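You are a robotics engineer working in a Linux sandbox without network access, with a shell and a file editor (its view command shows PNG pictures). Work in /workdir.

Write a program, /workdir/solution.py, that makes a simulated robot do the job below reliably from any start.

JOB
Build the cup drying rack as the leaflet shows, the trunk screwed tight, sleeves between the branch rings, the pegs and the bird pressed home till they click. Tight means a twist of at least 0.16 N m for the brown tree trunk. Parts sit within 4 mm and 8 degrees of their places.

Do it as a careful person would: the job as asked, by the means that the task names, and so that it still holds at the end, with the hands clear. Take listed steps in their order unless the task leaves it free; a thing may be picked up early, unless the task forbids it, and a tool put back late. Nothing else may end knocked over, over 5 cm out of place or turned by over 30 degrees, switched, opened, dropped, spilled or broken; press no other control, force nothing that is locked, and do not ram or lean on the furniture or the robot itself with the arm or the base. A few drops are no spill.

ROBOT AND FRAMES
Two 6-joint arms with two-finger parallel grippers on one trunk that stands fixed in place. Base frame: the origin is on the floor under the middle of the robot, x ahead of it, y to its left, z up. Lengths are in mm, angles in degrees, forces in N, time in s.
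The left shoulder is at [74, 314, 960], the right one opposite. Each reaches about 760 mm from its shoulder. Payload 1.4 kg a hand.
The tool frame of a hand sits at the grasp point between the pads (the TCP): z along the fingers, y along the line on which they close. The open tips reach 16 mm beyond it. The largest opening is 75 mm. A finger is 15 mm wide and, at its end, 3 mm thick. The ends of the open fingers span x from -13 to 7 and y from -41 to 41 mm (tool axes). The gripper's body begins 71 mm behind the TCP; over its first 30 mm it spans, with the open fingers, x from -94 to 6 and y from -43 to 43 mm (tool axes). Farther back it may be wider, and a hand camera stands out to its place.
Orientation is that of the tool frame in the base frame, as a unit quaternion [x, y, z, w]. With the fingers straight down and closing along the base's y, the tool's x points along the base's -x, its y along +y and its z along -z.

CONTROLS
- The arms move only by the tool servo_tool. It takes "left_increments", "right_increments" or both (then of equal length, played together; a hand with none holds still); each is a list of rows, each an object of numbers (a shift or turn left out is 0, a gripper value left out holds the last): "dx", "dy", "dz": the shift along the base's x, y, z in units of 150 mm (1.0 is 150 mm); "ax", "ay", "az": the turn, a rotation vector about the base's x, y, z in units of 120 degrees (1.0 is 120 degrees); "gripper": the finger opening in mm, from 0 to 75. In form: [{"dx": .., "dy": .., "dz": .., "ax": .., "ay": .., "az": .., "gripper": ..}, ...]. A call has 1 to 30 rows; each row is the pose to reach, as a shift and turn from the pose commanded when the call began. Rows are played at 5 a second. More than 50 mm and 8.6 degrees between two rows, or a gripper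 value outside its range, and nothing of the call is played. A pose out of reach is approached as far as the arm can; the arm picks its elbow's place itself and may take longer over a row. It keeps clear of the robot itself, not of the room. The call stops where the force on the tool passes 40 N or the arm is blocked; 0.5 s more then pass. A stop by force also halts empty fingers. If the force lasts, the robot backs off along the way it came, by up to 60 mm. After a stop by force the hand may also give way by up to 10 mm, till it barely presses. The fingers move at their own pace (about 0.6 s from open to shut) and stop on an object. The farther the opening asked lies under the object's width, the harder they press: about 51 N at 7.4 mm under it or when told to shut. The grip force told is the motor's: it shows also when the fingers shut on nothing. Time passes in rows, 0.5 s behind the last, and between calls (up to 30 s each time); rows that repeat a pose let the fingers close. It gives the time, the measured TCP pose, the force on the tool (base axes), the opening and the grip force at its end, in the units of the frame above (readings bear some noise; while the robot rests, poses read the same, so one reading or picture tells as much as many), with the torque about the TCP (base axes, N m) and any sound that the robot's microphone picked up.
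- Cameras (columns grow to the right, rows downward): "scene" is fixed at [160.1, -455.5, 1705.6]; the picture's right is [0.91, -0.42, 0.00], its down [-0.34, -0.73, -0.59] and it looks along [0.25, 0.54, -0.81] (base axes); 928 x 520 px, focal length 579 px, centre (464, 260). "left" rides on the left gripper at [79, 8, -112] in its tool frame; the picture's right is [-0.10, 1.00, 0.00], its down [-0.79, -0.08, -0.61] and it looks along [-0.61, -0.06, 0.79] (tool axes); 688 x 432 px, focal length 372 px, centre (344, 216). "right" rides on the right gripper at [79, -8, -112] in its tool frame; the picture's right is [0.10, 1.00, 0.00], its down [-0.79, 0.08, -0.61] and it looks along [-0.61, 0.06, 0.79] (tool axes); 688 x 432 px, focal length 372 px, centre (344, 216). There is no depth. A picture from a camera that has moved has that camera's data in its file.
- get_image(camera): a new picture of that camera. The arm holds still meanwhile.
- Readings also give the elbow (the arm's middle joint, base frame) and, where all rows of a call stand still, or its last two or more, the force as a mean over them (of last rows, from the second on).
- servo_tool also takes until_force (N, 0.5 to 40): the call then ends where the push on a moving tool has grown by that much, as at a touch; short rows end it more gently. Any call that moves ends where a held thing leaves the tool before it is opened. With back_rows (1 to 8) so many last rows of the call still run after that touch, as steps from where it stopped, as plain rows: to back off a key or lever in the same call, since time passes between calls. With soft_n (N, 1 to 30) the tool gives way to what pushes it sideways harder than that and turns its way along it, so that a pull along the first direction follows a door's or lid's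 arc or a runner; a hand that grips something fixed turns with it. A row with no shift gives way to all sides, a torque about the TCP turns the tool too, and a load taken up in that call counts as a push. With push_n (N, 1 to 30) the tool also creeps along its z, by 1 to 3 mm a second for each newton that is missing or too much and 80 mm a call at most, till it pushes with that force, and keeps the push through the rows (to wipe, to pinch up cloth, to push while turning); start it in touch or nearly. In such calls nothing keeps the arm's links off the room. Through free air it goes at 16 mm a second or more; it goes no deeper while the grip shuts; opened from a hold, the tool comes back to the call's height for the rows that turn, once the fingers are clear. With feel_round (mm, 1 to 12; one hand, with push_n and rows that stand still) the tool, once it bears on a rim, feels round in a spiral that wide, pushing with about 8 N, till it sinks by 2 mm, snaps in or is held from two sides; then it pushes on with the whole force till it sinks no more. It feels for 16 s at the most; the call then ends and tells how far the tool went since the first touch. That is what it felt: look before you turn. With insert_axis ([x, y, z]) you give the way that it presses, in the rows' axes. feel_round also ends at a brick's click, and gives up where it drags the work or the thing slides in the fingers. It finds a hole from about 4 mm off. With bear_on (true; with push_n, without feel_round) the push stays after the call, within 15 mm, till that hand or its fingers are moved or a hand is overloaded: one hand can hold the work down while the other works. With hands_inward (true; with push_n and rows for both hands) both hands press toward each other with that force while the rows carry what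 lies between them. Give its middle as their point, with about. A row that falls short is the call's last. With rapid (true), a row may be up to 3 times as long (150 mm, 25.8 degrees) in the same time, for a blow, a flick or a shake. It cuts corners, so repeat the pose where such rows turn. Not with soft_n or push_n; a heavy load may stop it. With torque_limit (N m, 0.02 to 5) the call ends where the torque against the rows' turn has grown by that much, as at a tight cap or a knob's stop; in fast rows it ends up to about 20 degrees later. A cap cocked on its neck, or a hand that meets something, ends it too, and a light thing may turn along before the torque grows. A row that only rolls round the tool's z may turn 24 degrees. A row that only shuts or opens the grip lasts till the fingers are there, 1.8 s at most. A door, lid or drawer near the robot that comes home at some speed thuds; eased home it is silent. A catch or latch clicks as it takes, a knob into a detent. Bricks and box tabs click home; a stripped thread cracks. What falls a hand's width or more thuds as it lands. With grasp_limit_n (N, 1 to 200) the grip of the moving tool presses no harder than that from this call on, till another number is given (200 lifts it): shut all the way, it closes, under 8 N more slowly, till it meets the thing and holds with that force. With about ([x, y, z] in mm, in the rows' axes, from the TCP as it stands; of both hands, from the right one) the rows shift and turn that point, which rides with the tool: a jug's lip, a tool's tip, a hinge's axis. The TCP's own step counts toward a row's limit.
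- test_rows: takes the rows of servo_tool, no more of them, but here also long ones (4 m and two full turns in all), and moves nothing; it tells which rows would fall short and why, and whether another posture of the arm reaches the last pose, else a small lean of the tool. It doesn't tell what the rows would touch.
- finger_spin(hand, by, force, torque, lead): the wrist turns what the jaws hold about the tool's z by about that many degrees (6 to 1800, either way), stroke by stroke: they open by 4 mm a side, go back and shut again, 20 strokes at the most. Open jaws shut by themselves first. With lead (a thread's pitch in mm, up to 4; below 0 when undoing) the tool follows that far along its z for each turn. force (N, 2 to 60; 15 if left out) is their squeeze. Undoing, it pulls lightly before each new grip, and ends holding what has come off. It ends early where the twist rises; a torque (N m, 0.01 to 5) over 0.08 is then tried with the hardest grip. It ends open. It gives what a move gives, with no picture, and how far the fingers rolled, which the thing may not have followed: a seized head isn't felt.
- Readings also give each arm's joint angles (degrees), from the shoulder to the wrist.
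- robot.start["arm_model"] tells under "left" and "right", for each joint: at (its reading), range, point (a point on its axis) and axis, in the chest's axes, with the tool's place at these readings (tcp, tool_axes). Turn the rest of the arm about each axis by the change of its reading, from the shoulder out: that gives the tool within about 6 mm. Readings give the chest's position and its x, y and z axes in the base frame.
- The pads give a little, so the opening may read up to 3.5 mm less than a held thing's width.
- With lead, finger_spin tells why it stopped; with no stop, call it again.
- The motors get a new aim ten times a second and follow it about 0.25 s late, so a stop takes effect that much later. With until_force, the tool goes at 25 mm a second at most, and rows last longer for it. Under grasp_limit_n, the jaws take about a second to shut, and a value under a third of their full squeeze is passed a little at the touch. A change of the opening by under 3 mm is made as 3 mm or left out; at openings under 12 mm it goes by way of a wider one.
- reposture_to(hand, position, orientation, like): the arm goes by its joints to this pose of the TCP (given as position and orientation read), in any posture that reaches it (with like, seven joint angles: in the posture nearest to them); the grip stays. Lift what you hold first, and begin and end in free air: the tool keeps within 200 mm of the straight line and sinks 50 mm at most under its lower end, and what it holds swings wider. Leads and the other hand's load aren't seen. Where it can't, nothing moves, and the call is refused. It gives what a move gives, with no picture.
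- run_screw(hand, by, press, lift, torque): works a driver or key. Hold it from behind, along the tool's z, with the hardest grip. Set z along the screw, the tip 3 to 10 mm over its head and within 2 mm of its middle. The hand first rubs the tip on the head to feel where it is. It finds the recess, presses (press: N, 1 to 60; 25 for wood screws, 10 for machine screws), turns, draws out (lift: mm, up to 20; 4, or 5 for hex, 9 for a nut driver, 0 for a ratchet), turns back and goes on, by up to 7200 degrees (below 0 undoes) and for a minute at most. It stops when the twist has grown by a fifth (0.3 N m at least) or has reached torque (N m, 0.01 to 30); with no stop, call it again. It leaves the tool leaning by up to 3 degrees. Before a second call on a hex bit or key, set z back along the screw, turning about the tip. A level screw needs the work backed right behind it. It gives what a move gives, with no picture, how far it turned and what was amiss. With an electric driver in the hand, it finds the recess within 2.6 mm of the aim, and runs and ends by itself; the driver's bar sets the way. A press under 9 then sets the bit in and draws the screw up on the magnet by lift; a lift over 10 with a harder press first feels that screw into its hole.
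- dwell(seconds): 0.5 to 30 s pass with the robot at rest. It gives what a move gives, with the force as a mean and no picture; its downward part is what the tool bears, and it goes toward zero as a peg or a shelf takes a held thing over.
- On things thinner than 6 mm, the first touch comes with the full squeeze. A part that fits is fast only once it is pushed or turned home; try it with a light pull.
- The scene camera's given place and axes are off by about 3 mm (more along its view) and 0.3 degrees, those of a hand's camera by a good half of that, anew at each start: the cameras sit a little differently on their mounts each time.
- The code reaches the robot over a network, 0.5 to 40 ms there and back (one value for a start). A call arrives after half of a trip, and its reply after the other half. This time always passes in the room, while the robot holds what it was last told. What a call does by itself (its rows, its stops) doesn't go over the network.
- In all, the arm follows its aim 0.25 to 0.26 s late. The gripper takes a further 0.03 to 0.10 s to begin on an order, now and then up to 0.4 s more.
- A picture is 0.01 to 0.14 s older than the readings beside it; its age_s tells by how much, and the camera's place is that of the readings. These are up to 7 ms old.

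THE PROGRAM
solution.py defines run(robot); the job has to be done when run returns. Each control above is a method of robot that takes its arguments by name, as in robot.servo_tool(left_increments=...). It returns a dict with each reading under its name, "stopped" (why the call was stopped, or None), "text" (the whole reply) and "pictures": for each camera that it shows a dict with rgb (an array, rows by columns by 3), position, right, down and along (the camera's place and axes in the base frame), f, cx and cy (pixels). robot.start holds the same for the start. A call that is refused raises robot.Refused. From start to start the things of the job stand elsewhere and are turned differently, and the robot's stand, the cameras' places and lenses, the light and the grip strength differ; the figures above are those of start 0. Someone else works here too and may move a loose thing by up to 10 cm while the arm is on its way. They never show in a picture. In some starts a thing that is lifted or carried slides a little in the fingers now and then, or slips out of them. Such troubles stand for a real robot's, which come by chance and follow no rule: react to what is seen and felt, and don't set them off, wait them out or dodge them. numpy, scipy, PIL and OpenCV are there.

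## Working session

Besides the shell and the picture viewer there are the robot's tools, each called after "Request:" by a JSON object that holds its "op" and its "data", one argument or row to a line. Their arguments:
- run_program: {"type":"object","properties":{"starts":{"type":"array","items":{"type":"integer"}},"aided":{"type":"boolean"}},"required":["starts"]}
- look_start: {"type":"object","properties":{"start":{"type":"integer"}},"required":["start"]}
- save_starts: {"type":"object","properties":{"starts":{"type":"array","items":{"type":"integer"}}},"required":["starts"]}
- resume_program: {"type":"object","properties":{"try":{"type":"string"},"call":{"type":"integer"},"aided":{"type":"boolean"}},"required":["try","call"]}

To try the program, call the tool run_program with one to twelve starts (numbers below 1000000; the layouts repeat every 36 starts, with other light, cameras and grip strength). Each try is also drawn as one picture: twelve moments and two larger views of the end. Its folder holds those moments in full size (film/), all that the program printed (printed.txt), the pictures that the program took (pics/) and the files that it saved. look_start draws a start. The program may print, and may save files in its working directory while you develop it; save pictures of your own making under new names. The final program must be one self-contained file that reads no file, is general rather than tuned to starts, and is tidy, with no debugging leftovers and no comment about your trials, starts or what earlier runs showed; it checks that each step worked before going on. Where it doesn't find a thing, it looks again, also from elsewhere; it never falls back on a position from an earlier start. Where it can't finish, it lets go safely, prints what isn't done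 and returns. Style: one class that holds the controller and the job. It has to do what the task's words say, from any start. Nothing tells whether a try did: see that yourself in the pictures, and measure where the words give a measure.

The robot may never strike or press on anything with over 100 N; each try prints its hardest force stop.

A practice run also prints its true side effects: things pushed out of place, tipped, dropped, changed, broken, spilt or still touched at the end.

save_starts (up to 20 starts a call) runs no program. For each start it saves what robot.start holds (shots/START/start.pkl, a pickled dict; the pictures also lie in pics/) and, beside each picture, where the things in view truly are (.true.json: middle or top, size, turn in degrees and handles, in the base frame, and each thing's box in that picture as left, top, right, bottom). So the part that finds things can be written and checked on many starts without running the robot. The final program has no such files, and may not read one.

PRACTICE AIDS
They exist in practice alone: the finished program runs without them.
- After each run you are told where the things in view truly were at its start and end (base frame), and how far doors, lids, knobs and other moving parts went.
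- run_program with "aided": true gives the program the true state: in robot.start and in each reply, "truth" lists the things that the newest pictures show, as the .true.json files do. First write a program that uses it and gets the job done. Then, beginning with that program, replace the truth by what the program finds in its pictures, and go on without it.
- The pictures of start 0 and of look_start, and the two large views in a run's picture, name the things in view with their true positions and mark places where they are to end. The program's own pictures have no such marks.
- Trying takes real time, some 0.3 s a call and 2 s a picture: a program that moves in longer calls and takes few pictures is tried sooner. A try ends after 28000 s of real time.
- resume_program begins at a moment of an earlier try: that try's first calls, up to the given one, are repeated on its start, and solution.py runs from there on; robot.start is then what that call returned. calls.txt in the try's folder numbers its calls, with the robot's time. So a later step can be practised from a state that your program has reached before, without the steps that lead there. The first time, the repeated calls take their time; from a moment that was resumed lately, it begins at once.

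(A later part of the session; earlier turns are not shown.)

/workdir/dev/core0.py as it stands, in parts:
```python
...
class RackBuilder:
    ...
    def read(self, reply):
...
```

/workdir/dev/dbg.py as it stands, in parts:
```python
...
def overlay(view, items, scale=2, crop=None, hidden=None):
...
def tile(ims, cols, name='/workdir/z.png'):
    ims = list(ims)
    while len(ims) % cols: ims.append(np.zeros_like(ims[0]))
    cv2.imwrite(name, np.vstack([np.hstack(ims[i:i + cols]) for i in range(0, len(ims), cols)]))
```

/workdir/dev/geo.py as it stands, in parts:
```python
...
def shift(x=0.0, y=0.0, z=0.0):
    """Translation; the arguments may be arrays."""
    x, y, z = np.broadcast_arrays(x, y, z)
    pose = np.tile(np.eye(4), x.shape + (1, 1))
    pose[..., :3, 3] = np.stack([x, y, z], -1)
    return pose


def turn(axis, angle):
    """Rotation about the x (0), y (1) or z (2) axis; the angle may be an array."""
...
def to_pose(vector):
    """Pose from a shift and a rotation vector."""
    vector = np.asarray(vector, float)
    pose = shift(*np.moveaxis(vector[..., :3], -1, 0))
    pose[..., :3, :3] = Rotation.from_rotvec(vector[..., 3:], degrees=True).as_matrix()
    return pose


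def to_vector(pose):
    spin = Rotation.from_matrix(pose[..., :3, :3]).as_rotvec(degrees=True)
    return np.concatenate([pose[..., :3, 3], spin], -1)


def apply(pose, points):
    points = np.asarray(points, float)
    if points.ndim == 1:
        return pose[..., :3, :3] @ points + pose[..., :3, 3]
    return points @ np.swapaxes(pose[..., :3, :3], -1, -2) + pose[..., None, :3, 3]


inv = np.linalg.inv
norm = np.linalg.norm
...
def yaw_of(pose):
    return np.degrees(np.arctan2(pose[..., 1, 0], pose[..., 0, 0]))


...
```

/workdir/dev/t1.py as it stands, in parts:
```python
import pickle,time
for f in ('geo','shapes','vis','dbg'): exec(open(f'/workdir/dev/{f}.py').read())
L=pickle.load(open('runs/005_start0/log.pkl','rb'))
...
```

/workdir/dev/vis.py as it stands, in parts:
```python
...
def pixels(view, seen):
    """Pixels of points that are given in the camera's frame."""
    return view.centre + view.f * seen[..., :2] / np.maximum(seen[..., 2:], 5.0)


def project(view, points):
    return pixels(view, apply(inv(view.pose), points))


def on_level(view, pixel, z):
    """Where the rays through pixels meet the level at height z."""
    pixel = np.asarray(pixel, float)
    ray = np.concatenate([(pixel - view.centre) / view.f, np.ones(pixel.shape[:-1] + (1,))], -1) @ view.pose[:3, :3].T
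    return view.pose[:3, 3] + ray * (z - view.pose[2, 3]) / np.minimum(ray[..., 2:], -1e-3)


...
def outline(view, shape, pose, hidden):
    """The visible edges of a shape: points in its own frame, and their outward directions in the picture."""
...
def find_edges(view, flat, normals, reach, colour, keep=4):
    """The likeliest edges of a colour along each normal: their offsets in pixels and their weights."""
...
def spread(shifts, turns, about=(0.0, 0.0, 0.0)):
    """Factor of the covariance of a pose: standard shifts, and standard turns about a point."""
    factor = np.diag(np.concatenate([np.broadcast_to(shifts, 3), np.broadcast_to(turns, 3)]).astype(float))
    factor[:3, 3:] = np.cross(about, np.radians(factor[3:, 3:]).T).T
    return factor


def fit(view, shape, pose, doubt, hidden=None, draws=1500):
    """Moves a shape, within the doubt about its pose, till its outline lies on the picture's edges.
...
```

```bash
cd /workdir; head -12 runs/007_start4/printed.txt | cut -c1-250; cat > dev/load.py <<'E'
import pickle,time,sys
for f in ('geo','shapes','vis','dbg'): exec(open(f'/workdir/dev/{f}.py').read())
def views(path):
    V=pickle.load(open(path,'rb'))
    for v in V: v.rgb=v.rgb.astype('f4')
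    return V
def label(im,t): cv2.putText(im,str(t),(5,18),0,0.55,(0,0,255),2); return im
E
python3 - <<'E'
exec(open('/workdir/dev/load.py').read())
V=views('runs/007_start4/views.pkl')
tile([label(overlay(v,[],1)[:330,110:580].copy(),f'{i} {v.tag}') for i,v in enumerate(V)][:24],4)
E
```

```text
UNREACHABLE [46.36 37.35 52.54 90.11  0.   36.36]
   search base [np.float64(1.0), np.float64(0.44), np.float64(1.0), np.float64(0.43), np.float64(1.0), np.float64(0.44)] 1.0 327 [343.52  -2.24 766.98   0.97   4.16  -3.17]
   calib [374.15  -6.7  765.13  -3.25] [-0.  0.  0. -0.  0. -0.  0. -0. -0.] [-0.    0.28  0.07 -2.39  3.72 -0.18  0.02 -0.    0.18] rms [0. 0. 0. 0. 0. 0.]
   err [-0.63 -0.9   1.95 -0.29  0.13  0.51] [0.32 1.55 0.85 1.25 1.09 0.75]
   calib [376.18  -6.74 765.11  -2.85] [ 0. -0. -0. -0.  0.  0. -0. -0. -0.] [-0.    0.19  0.27 -2.39  3.73 -0.5  -1.68  0.16  0.25] rms [0.54 0.09 0.13 0.57 0.21 0.23]
   err [-1.59  0.39 -0.19 -0.25 -0.01 -0.46] [0.34 1.57 0.89 1.25 1.09 0.83]
   calib [375.98  -6.02 765.34  -3.54] [ 0.  0.  0. -0.  0.  0. -0.  0.  0.] [-0.    0.36 -0.01 -2.21  3.87  0.22 -2.3   0.81  0.46] rms [0.51 0.21 0.77 0.1  0.81 0.42]
   err [-0.83  2.12 -1.36 -0.31  0.03  0.26] [0.36 1.57 0.94 1.29 1.09 0.88]
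   calib [375.93  -6.37 765.37  -3.6 ] [-0. -0. -0. -0. -0.  0.  0.  0.  0.] [-0.    0.26  0.15 -2.27  3.83  0.21 -2.28  1.09  0.41] rms [0.63 0.29 0.76 0.29 0.91 0.46]
   err [ 2.52 -1.16  2.23  0.47  0.26 -0.31] [0.36 1.62 1.06 1.35 1.04 0.85]
   calib [375.68  -6.78 765.6   -3.43] [ 0.  0. -0.  0. -0.  0. -0. -0.  0.] [-0.    0.17  0.25 -2.31  3.78  0.05 -2.45  0.99  0.25] rms [0.63 0.67 0.75 0.41 0.88 0.53]
   search base [np.float64(1.0), np.float64(0.34), np.float64(1.0), np.float64(0.35), np.float64(1.0), np.float64(0.34)] 1.0 371 [353.81  14.41 762.29   0.34   2.56   3.64]
```

View /workdir/z.png

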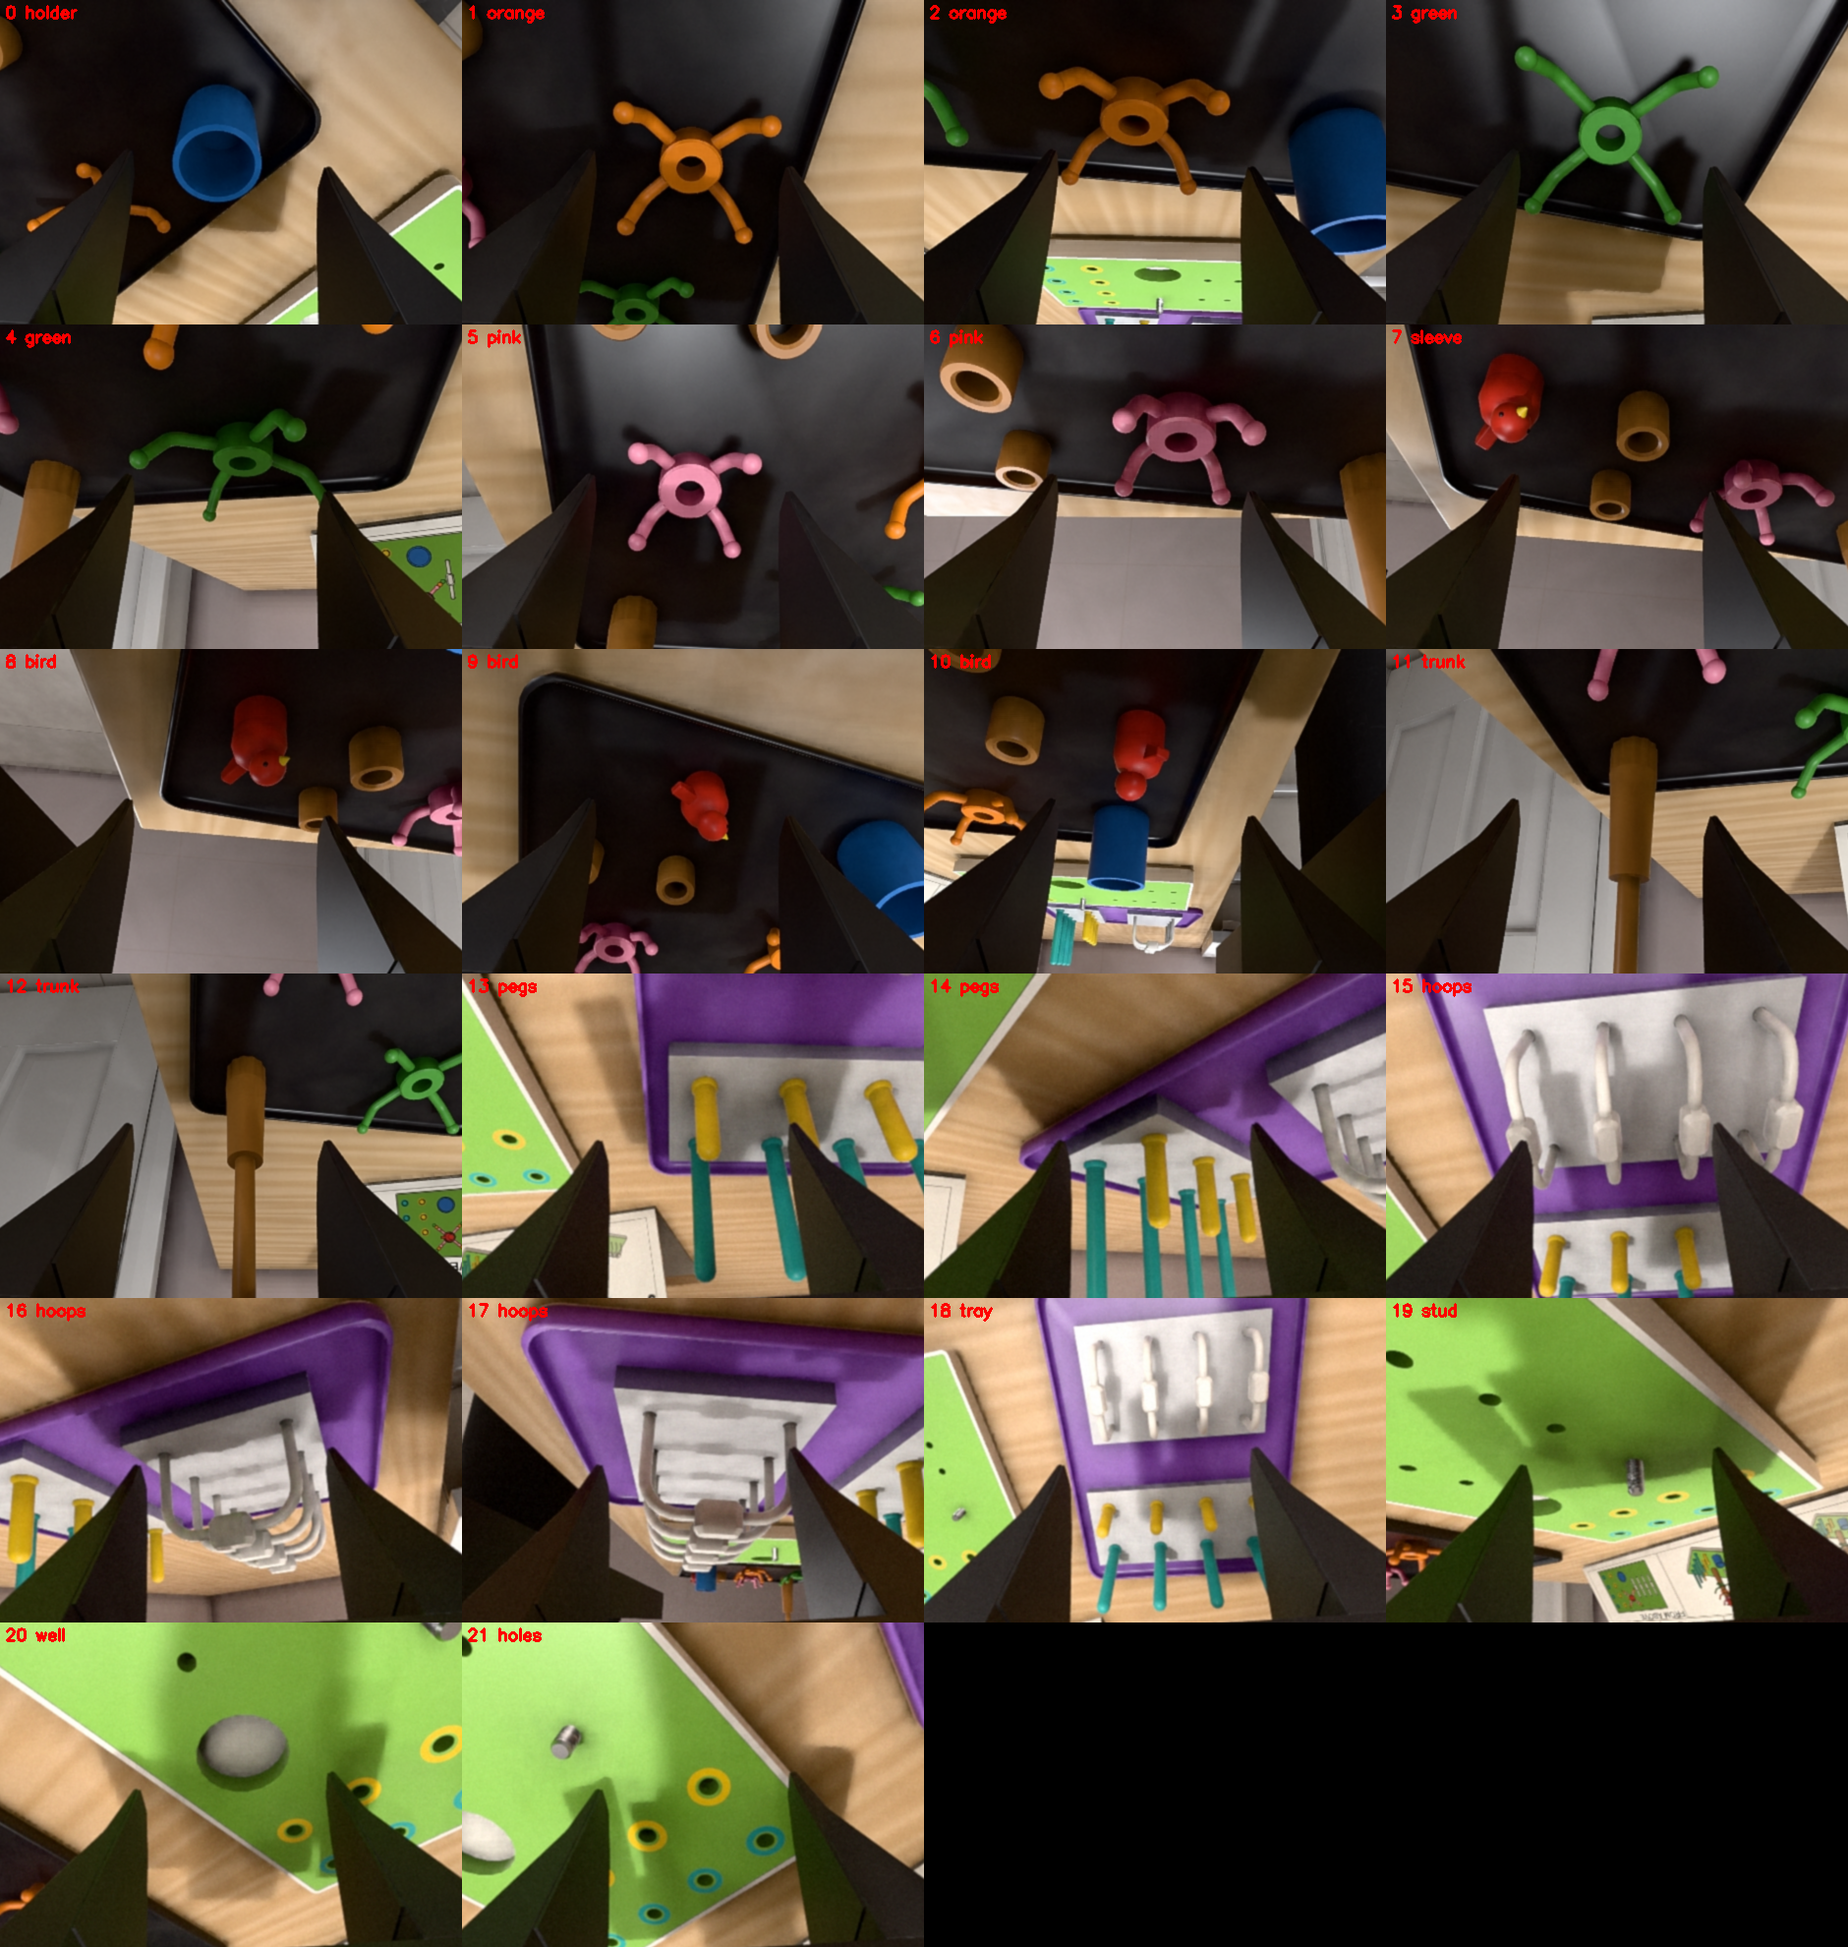

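```bash
cd /workdir; cat > dev/shapefit.py <<'E'
exec(open('/workdir/dev/load.py').read())
def tagged(view,shape,pose,hidden):
    # outline with vertex indices and weights
    allv=np.vstack(shape.solids); out=[]
    P,N=outline(view,shape,pose,hidden)
    to=inv(view.pose)@pose; rows=[]; base=0; pts=[]
    for solid in shape.solids:
        flat=pixels(view,apply(to,solid)); hull=cv2.convexHull(flat.astype('f4'),returnPoints=False).ravel(); fo=np.roll(hull,-1)
        side=flat[fo]-flat[hull]; length=norm(side,axis=1)+1e-9; ends=np.cumsum(length); along=np.arange(1.,ends[-1],max(2.5,ends[-1]/200)); k=np.searchsorted(ends,along)
        part=1-(ends[k]-along)/length[k]; rows.append(np.c_[hull[k]+base,fo[k]+base,part]); base+=len(solid)
    m=len(shape.marks); rows.append(np.c_[base+np.arange(m),base+np.arange(m),np.zeros(m)]); rows=np.vstack(rows)
    Q=pts_of(shape,rows); idx=np.array([np.argmin(norm(Q-p,axis=1)) for p in P],int)
    return rows[idx],N
def pts_of(shape,rows):
    A=np.vstack(shape.solids+[shape.marks[:,:3]]); return A[rows[:,0].astype(int)]*(1-rows[:,2:])+A[rows[:,1].astype(int)]*rows[:,2:]
def shapefit(maker,params,obs,sig=(3,3,1.2,.3,.3,10),its=(10,6,4,3,2,2),fixed={},psig=3.):
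    names=list(params); x=np.array([params[n] for n in names],float); x0=x.copy(); n=len(x); S=np.array(sig,float)
    mk=lambda x:maker(**dict(zip(names,x)),**fixed)
    st=[]
    for o in obs:
        v,T=o[:2]; hid=o[2] if len(o)>2 else v.hidden
        r=fit(v,mk(x),T,spread(np.array(S[:3])*[1.5,1.5,1],S[3:]),hid,draws=4000); st.append(to_vector(inv(T)@r.pose)/S)
    z=np.r_[x,np.ravel(st)]
    for reach in its:
        data=[]
        for j,o in enumerate(obs):
            v,T=o[:2]; hid=o[2] if len(o)>2 else v.hidden
            pose=T@to_pose(z[n+6*j:n+6*j+6]*S); sh=mk(z[:n]); rows,N=tagged(v,sh,pose,hid); f=project(v,apply(pose,pts_of(sh,rows)))
            of,w=find_edges(v,f,N,reach,sh.colour,3); k=(w*np.exp(-.5*(of/reach*1.3)**2)).argmax(1); i=np.arange(len(k)); data.append((rows,N,f+N*of[i,k][:,None],np.sqrt(w[i,k])))
        def fun(z):
            sh=mk(z[:n]); o=[(z[:n]-x0)/psig*.3,z[n:]*.7]
            for j,(rows,N,e,w) in enumerate(data):
                v,T=obs[j][:2]; o.append(w*((project(v,apply(T@to_pose(z[n+6*j:n+6*j+6]*S),pts_of(sh,rows)))-e)*N).sum(1))
            return np.concatenate(o)
        r=least_squares(fun,z,loss='cauchy',f_scale=reach/3.5,max_nfev=12); z=r.x
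    print({k:round(float(v),2) for k,v in zip(names,z)},'med',np.median(abs(r.fun)).round(2))
    poses=[obs[j][1]@to_pose(z[n+6*j:n+6*j+6]*S) for j in range(len(obs))]
    print('    ',[np.round(to_vector(p)[[0,1,2]],1).tolist()+[round(float(yaw_of(p)))] for p in poses])
    return [overlay(o[0],[(mk(z[:n]),p)],2,(460,400),o[2] if len(o)>2 else None) for o,p in zip(obs,poses)]
def seed(v,px,z,yaw=0,z0=749):
    p=on_level(v,px,z0+z); return shift(p[0],p[1],z0)@turn(2,yaw)
E
cat > dev/t2.py <<'E'
exec(open('/workdir/dev/shapefit.py').read())
V=views('runs/007_start4/views.pkl')
def px(i,x,y): return (x-(i%4)*469+110,y-(i//4)*329.3)
ims=[]
R=dict(elbow=.7,hub_r=12,hub=10,root_z=5,elbow_z=9,tip_z=22,r=3,tip_r=4,hole=6.5)
ims+=shapefit(ring_model,dict(reach=47,**R),[(V[3],seed(V[3],px(3,1635,138),10,-2)),(V[4],seed(V[4],px(4,246,467),10,-2))],fixed=dict(colour='green'))
ims+=shapefit(ring_model,dict(reach=39,**R),[(V[1],seed(V[1],px(1,702,170),10,80)),(V[2],seed(V[2],px(2,1151,124),10,80))],fixed=dict(colour='orange'))
ims+=shapefit(ring_model,dict(reach=31,**R),[(V[5],seed(V[5],px(5,700,500),10,80)),(V[6],seed(V[6],px(6,1198,446),10,80))],fixed=dict(colour='pink'))
ims+=shapefit(tube_model,dict(r=11,height=20,hole=6.5),[(V[7],seed(V[7],px(7,1667,447),20)),(V[8],seed(V[8],px(8,382,785),20))],fixed=dict(colour='brown'))
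ims+=shapefit(tube_model,dict(r=20,height=52,hole=17),[(V[0],seed(V[0],px(0,220,166),52)),(V[10],seed(V[10],px(10,1135,893),52))],fixed=dict(colour='blue'))
ims+=shapefit(trunk_model,dict(foot_r=14,grip=12,cone_r=11,shoulder=75,r=6,top=155),[(V[11],seed(V[11],px(11,1658,760),0)),(V[12],seed(V[12],px(12,250,1085),0))])
tile(ims,4)
E
time python3 dev/t2.py
```

```text
{'reach': 47.96, 'elbow': 0.74, 'hub_r': 14.03, 'hub': 8.22, 'root_z': 1.46, 'elbow_z': 4.67, 'tip_z': 18.68, 'r': 3.05, 'tip_r': 4.09, 'hole': 6.54} med 0.22
     [[479.4, -283.9, 749.0, -2], [480.3, -283.4, 752.3, -2]]
{'reach': 38.88, 'elbow': 0.75, 'hub_r': 13.94, 'hub': 12.41, 'root_z': 5.79, 'elbow_z': 9.47, 'tip_z': 22.91, 'r': 3.05, 'tip_r': 4.03, 'hole': 6.3} med 0.19
     [[375.9, -240.5, 749.0, 80], [374.7, -241.4, 748.8, 80]]
{'reach': 30.95, 'elbow': 0.78, 'hub_r': 13.95, 'hub': 12.42, 'root_z': 5.17, 'elbow_z': 10.22, 'tip_z': 22.97, 'r': 3.05, 'tip_r': 4.04, 'hole': 6.34} med 0.2
     [[379.0, -364.2, 748.3, 80], [379.1, -362.9, 749.5, 80]]
{'r': 11.16, 'height': 18.74, 'hole': 6.19} med 0.15
     [[314.5, -328.8, 749.1, 2], [314.2, -329.4, 750.5, 8]]
{'r': 20.22, 'height': 50.57, 'hole': 17.09} med 0.1
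     [[287.1, -214.1, 749.3, -4], [282.3, -217.4, 748.8, 0]]
{'foot_r': 13.98, 'grip': 14.75, 'cone_r': 10.63, 'shoulder': 79.57, 'r': 5.83, 'top': 154.82} med 0.14
     [[470.9, -404.4, 749.3, 3], [471.6, -406.2, 749.1, 4]]
real	0m5.061s
user	0m8.651s
sys	0m0.328s
```

View /workdir/z.png

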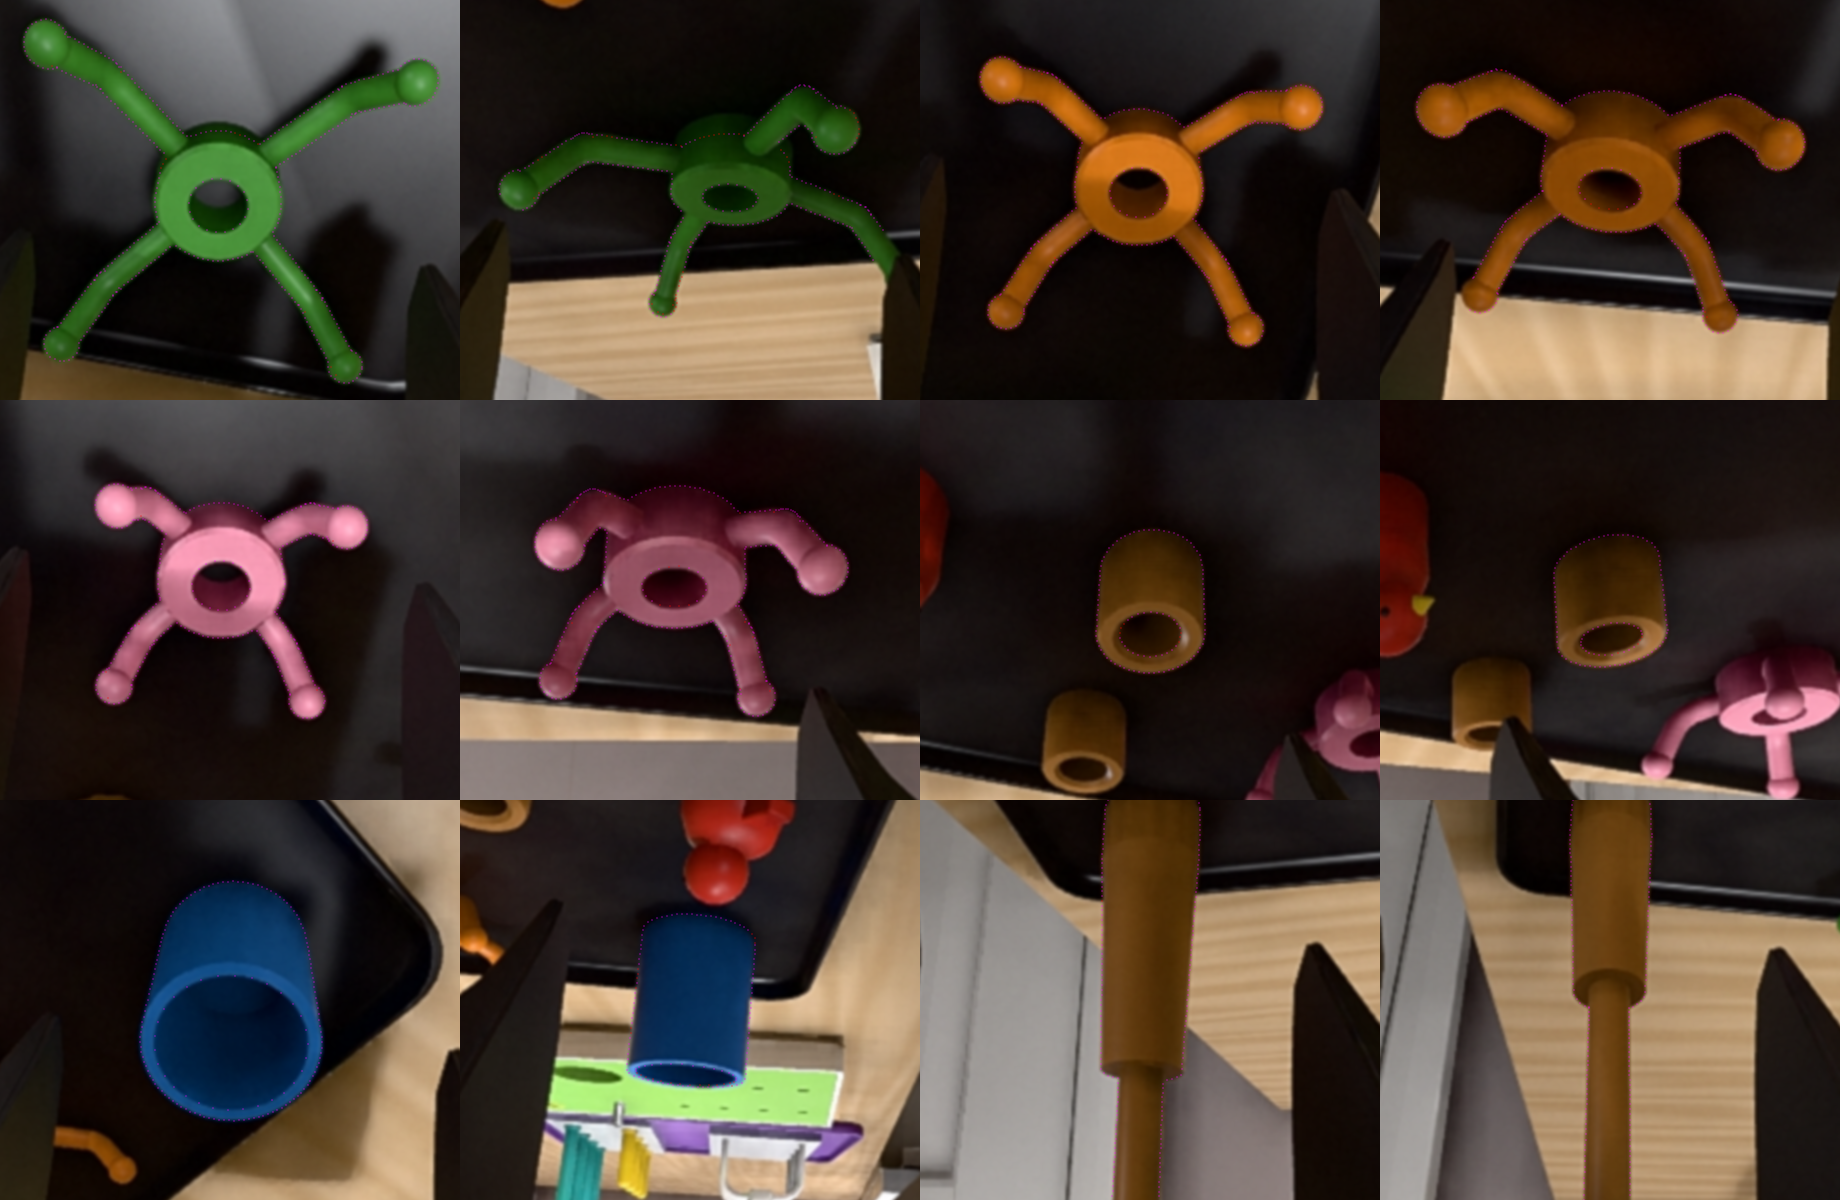

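```bash
cd /workdir; ls; ls dev runs; wc -l dev/*.py; cat dev/geo.py
```

```text
dev
m1.png
m2.png
montage.py
pics
runs
shots
solution.py
start0
z.png
dev:
a1.py
a2.py
a3.py
core0.py
dbg.py
e1.py
e2.py
e3.py
e4.py
geo.py
lib0.py
load.py
ml.py
mont.py
res5.pkl
shapefit.py
shapes.py
t1.py
t2.py
vis.py

runs:
002_start1
004_start0
005_start0
006_start4
007_start4
   17 dev/a1.py
   76 dev/a2.py
   36 dev/a3.py
  194 dev/core0.py
   22 dev/dbg.py
   17 dev/e1.py
   47 dev/e2.py
   15 dev/e3.py
   34 dev/e4.py
  134 dev/geo.py
   72 dev/lib0.py
    7 dev/load.py
    9 dev/ml.py
    9 dev/mont.py
   41 dev/shapefit.py
  108 dev/shapes.py
   18 dev/t1.py
   12 dev/t2.py
  174 dev/vis.py
 1042 total
"""Builds the cup drying rack with two soft arms, guided by the cameras on the hands."""
from types import SimpleNamespace

import cv2
import numpy as np
from scipy.optimize import least_squares
from scipy.spatial.transform import Rotation

# ---------------------------------------------------------------- rigid motions (mm, degrees)

X, Y, Z = np.eye(3)


def shift(x=0.0, y=0.0, z=0.0):
    """Translation; the arguments may be arrays."""
    x, y, z = np.broadcast_arrays(x, y, z)
    pose = np.tile(np.eye(4), x.shape + (1, 1))
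    pose[..., :3, 3] = np.stack([x, y, z], -1)
    return pose


def turn(axis, angle):
    """Rotation about the x (0), y (1) or z (2) axis; the angle may be an array."""
    angle = np.radians(angle)
    i, j = (axis + 1) % 3, (axis + 2) % 3
    pose = np.tile(np.eye(4), np.shape(angle) + (1, 1))
    pose[..., i, i] = pose[..., j, j] = np.cos(angle)
    pose[..., j, i] = np.sin(angle)
    pose[..., i, j] = -np.sin(angle)
    return pose


def to_pose(vector):
    """Pose from a shift and a rotation vector."""
    vector = np.asarray(vector, float)
    pose = shift(*np.moveaxis(vector[..., :3], -1, 0))
    pose[..., :3, :3] = Rotation.from_rotvec(vector[..., 3:], degrees=True).as_matrix()
    return pose


def to_vector(pose):
    spin = Rotation.from_matrix(pose[..., :3, :3]).as_rotvec(degrees=True)
    return np.concatenate([pose[..., :3, 3], spin], -1)


def apply(pose, points):
    points = np.asarray(points, float)
    if points.ndim == 1:
        return pose[..., :3, :3] @ points + pose[..., :3, 3]
    return points @ np.swapaxes(pose[..., :3, :3], -1, -2) + pose[..., None, :3, 3]


inv = np.linalg.inv
norm = np.linalg.norm


def wrap(angle, period=360.0):
    return (angle + period / 2) % period - period / 2


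def yaw_of(pose):
    return np.degrees(np.arctan2(pose[..., 1, 0], pose[..., 0, 0]))


def lean_of(pose):
    return np.degrees(np.arccos(np.clip(pose[..., 2, 2], -1, 1)))


def upright(pose):
    """The pose with its lean taken out."""
    return shift(*pose[:3, 3]) @ turn(2, yaw_of(pose))


def hand_down(yaw, tilt=0.0):
    """Fingers down, the camera behind them as seen along the yaw, the tips tilted ahead."""
    return turn(2, yaw) @ turn(1, 180.0 - np.asarray(tilt, float))


def between(first, last, fractions):
    """Poses on the straight way from one pose to another."""
    fractions = np.asarray(fractions, float)[:, None]
    step = to_vector(inv(first) @ last)
    return first @ to_pose(fractions * step)


# ---------------------------------------------------------------- the arms

HANDS = ("left", "right")
ARM_FOOT = {"left": np.array([60.0, 300.0, 960.0]), "right": np.array([60.0, -300.0, 960.0])}
SHOULDER, UPPER_ARM, FOREARM, FOREARM_BEND, WRIST = 20.0, 264.0, 252.24, 13.76, 74.0
TCP_OFFSET = np.array([44.0, 0.0, 166.3])
JOINT_LOW = np.array([-148.0, -88.0, 20.0, -88.0, -88.0, -118.0])
JOINT_HIGH = np.array([148.0, 118.0, 175.0, 88.0, 88.0, 118.0])


def forward(hand, joints):
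    """Tool pose for joint angles: swing, shoulder, elbow, wrist pitch, wrist yaw, roll."""
    swing, shoulder, elbow, pitch, yaw, roll = np.moveaxis(np.asarray(joints, float), -1, 0)
    return (shift(*ARM_FOOT[hand]) @ turn(2, swing) @ shift(SHOULDER)
            @ turn(1, shoulder) @ shift(z=UPPER_ARM)
            @ turn(1, elbow - FOREARM_BEND) @ shift(z=FOREARM)
            @ turn(1, pitch + FOREARM_BEND) @ shift(z=WRIST)
            @ turn(0, yaw) @ turn(2, roll) @ shift(*TCP_OFFSET))


def inverse(hand, pose):
    """Joint angles for a tool pose; beyond the reach the elbow angle falls under its limit."""
    wrist = apply(pose, -TCP_OFFSET) - ARM_FOOT[hand]
    swing = np.degrees(np.arctan2(wrist[..., 1], wrist[..., 0]))
    rot = (turn(2, -swing) @ pose)[..., :3, :3]
    yaw = -np.arcsin(np.clip(rot[..., 1, 2], -1, 1))
    total = np.arctan2(rot[..., 0, 2], rot[..., 2, 2]) % (2 * np.pi)
    roll = np.arctan2(rot[..., 1, 0], rot[..., 1, 1])
    out = np.hypot(wrist[..., 0], wrist[..., 1]) - SHOULDER - WRIST * np.sin(total)
    up = wrist[..., 2] - WRIST * np.cos(total)
    cosine = (out ** 2 + up ** 2 - UPPER_ARM ** 2 - FOREARM ** 2) / (2 * UPPER_ARM * FOREARM)
    bend = np.arccos(np.clip(cosine, -1, 1)) - np.maximum(cosine - 1, 0)
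    shoulder = np.arctan2(out, up) - np.arctan2(FOREARM * np.sin(bend), UPPER_ARM + FOREARM * np.cos(bend))
    shoulder, bend, total, yaw, roll = map(np.degrees, (shoulder, bend, total, yaw, roll))
    elbow = bend + FOREARM_BEND
    return np.stack([swing, shoulder, elbow, total - shoulder - elbow, yaw, roll], -1)


def joint_room(joints):
    """Degrees left to the nearest joint limit."""
    return np.minimum(joints - JOINT_LOW, JOINT_HIGH - joints).min(-1)


def jacobian(hand, joints, point=(0.0, 0.0, 0.0)):
    """Shift (mm) and turn (degrees) of a point of the tool per degree of each joint."""
    poses = forward(hand, np.vstack([joints, joints + 0.01 * np.eye(6)]))
    places = apply(poses, point)
    spins = to_vector(poses[1:] @ inv(poses[0]))[:, 3:]
    return np.hstack([places[1:] - places[0], spins]).T / 0.01
```

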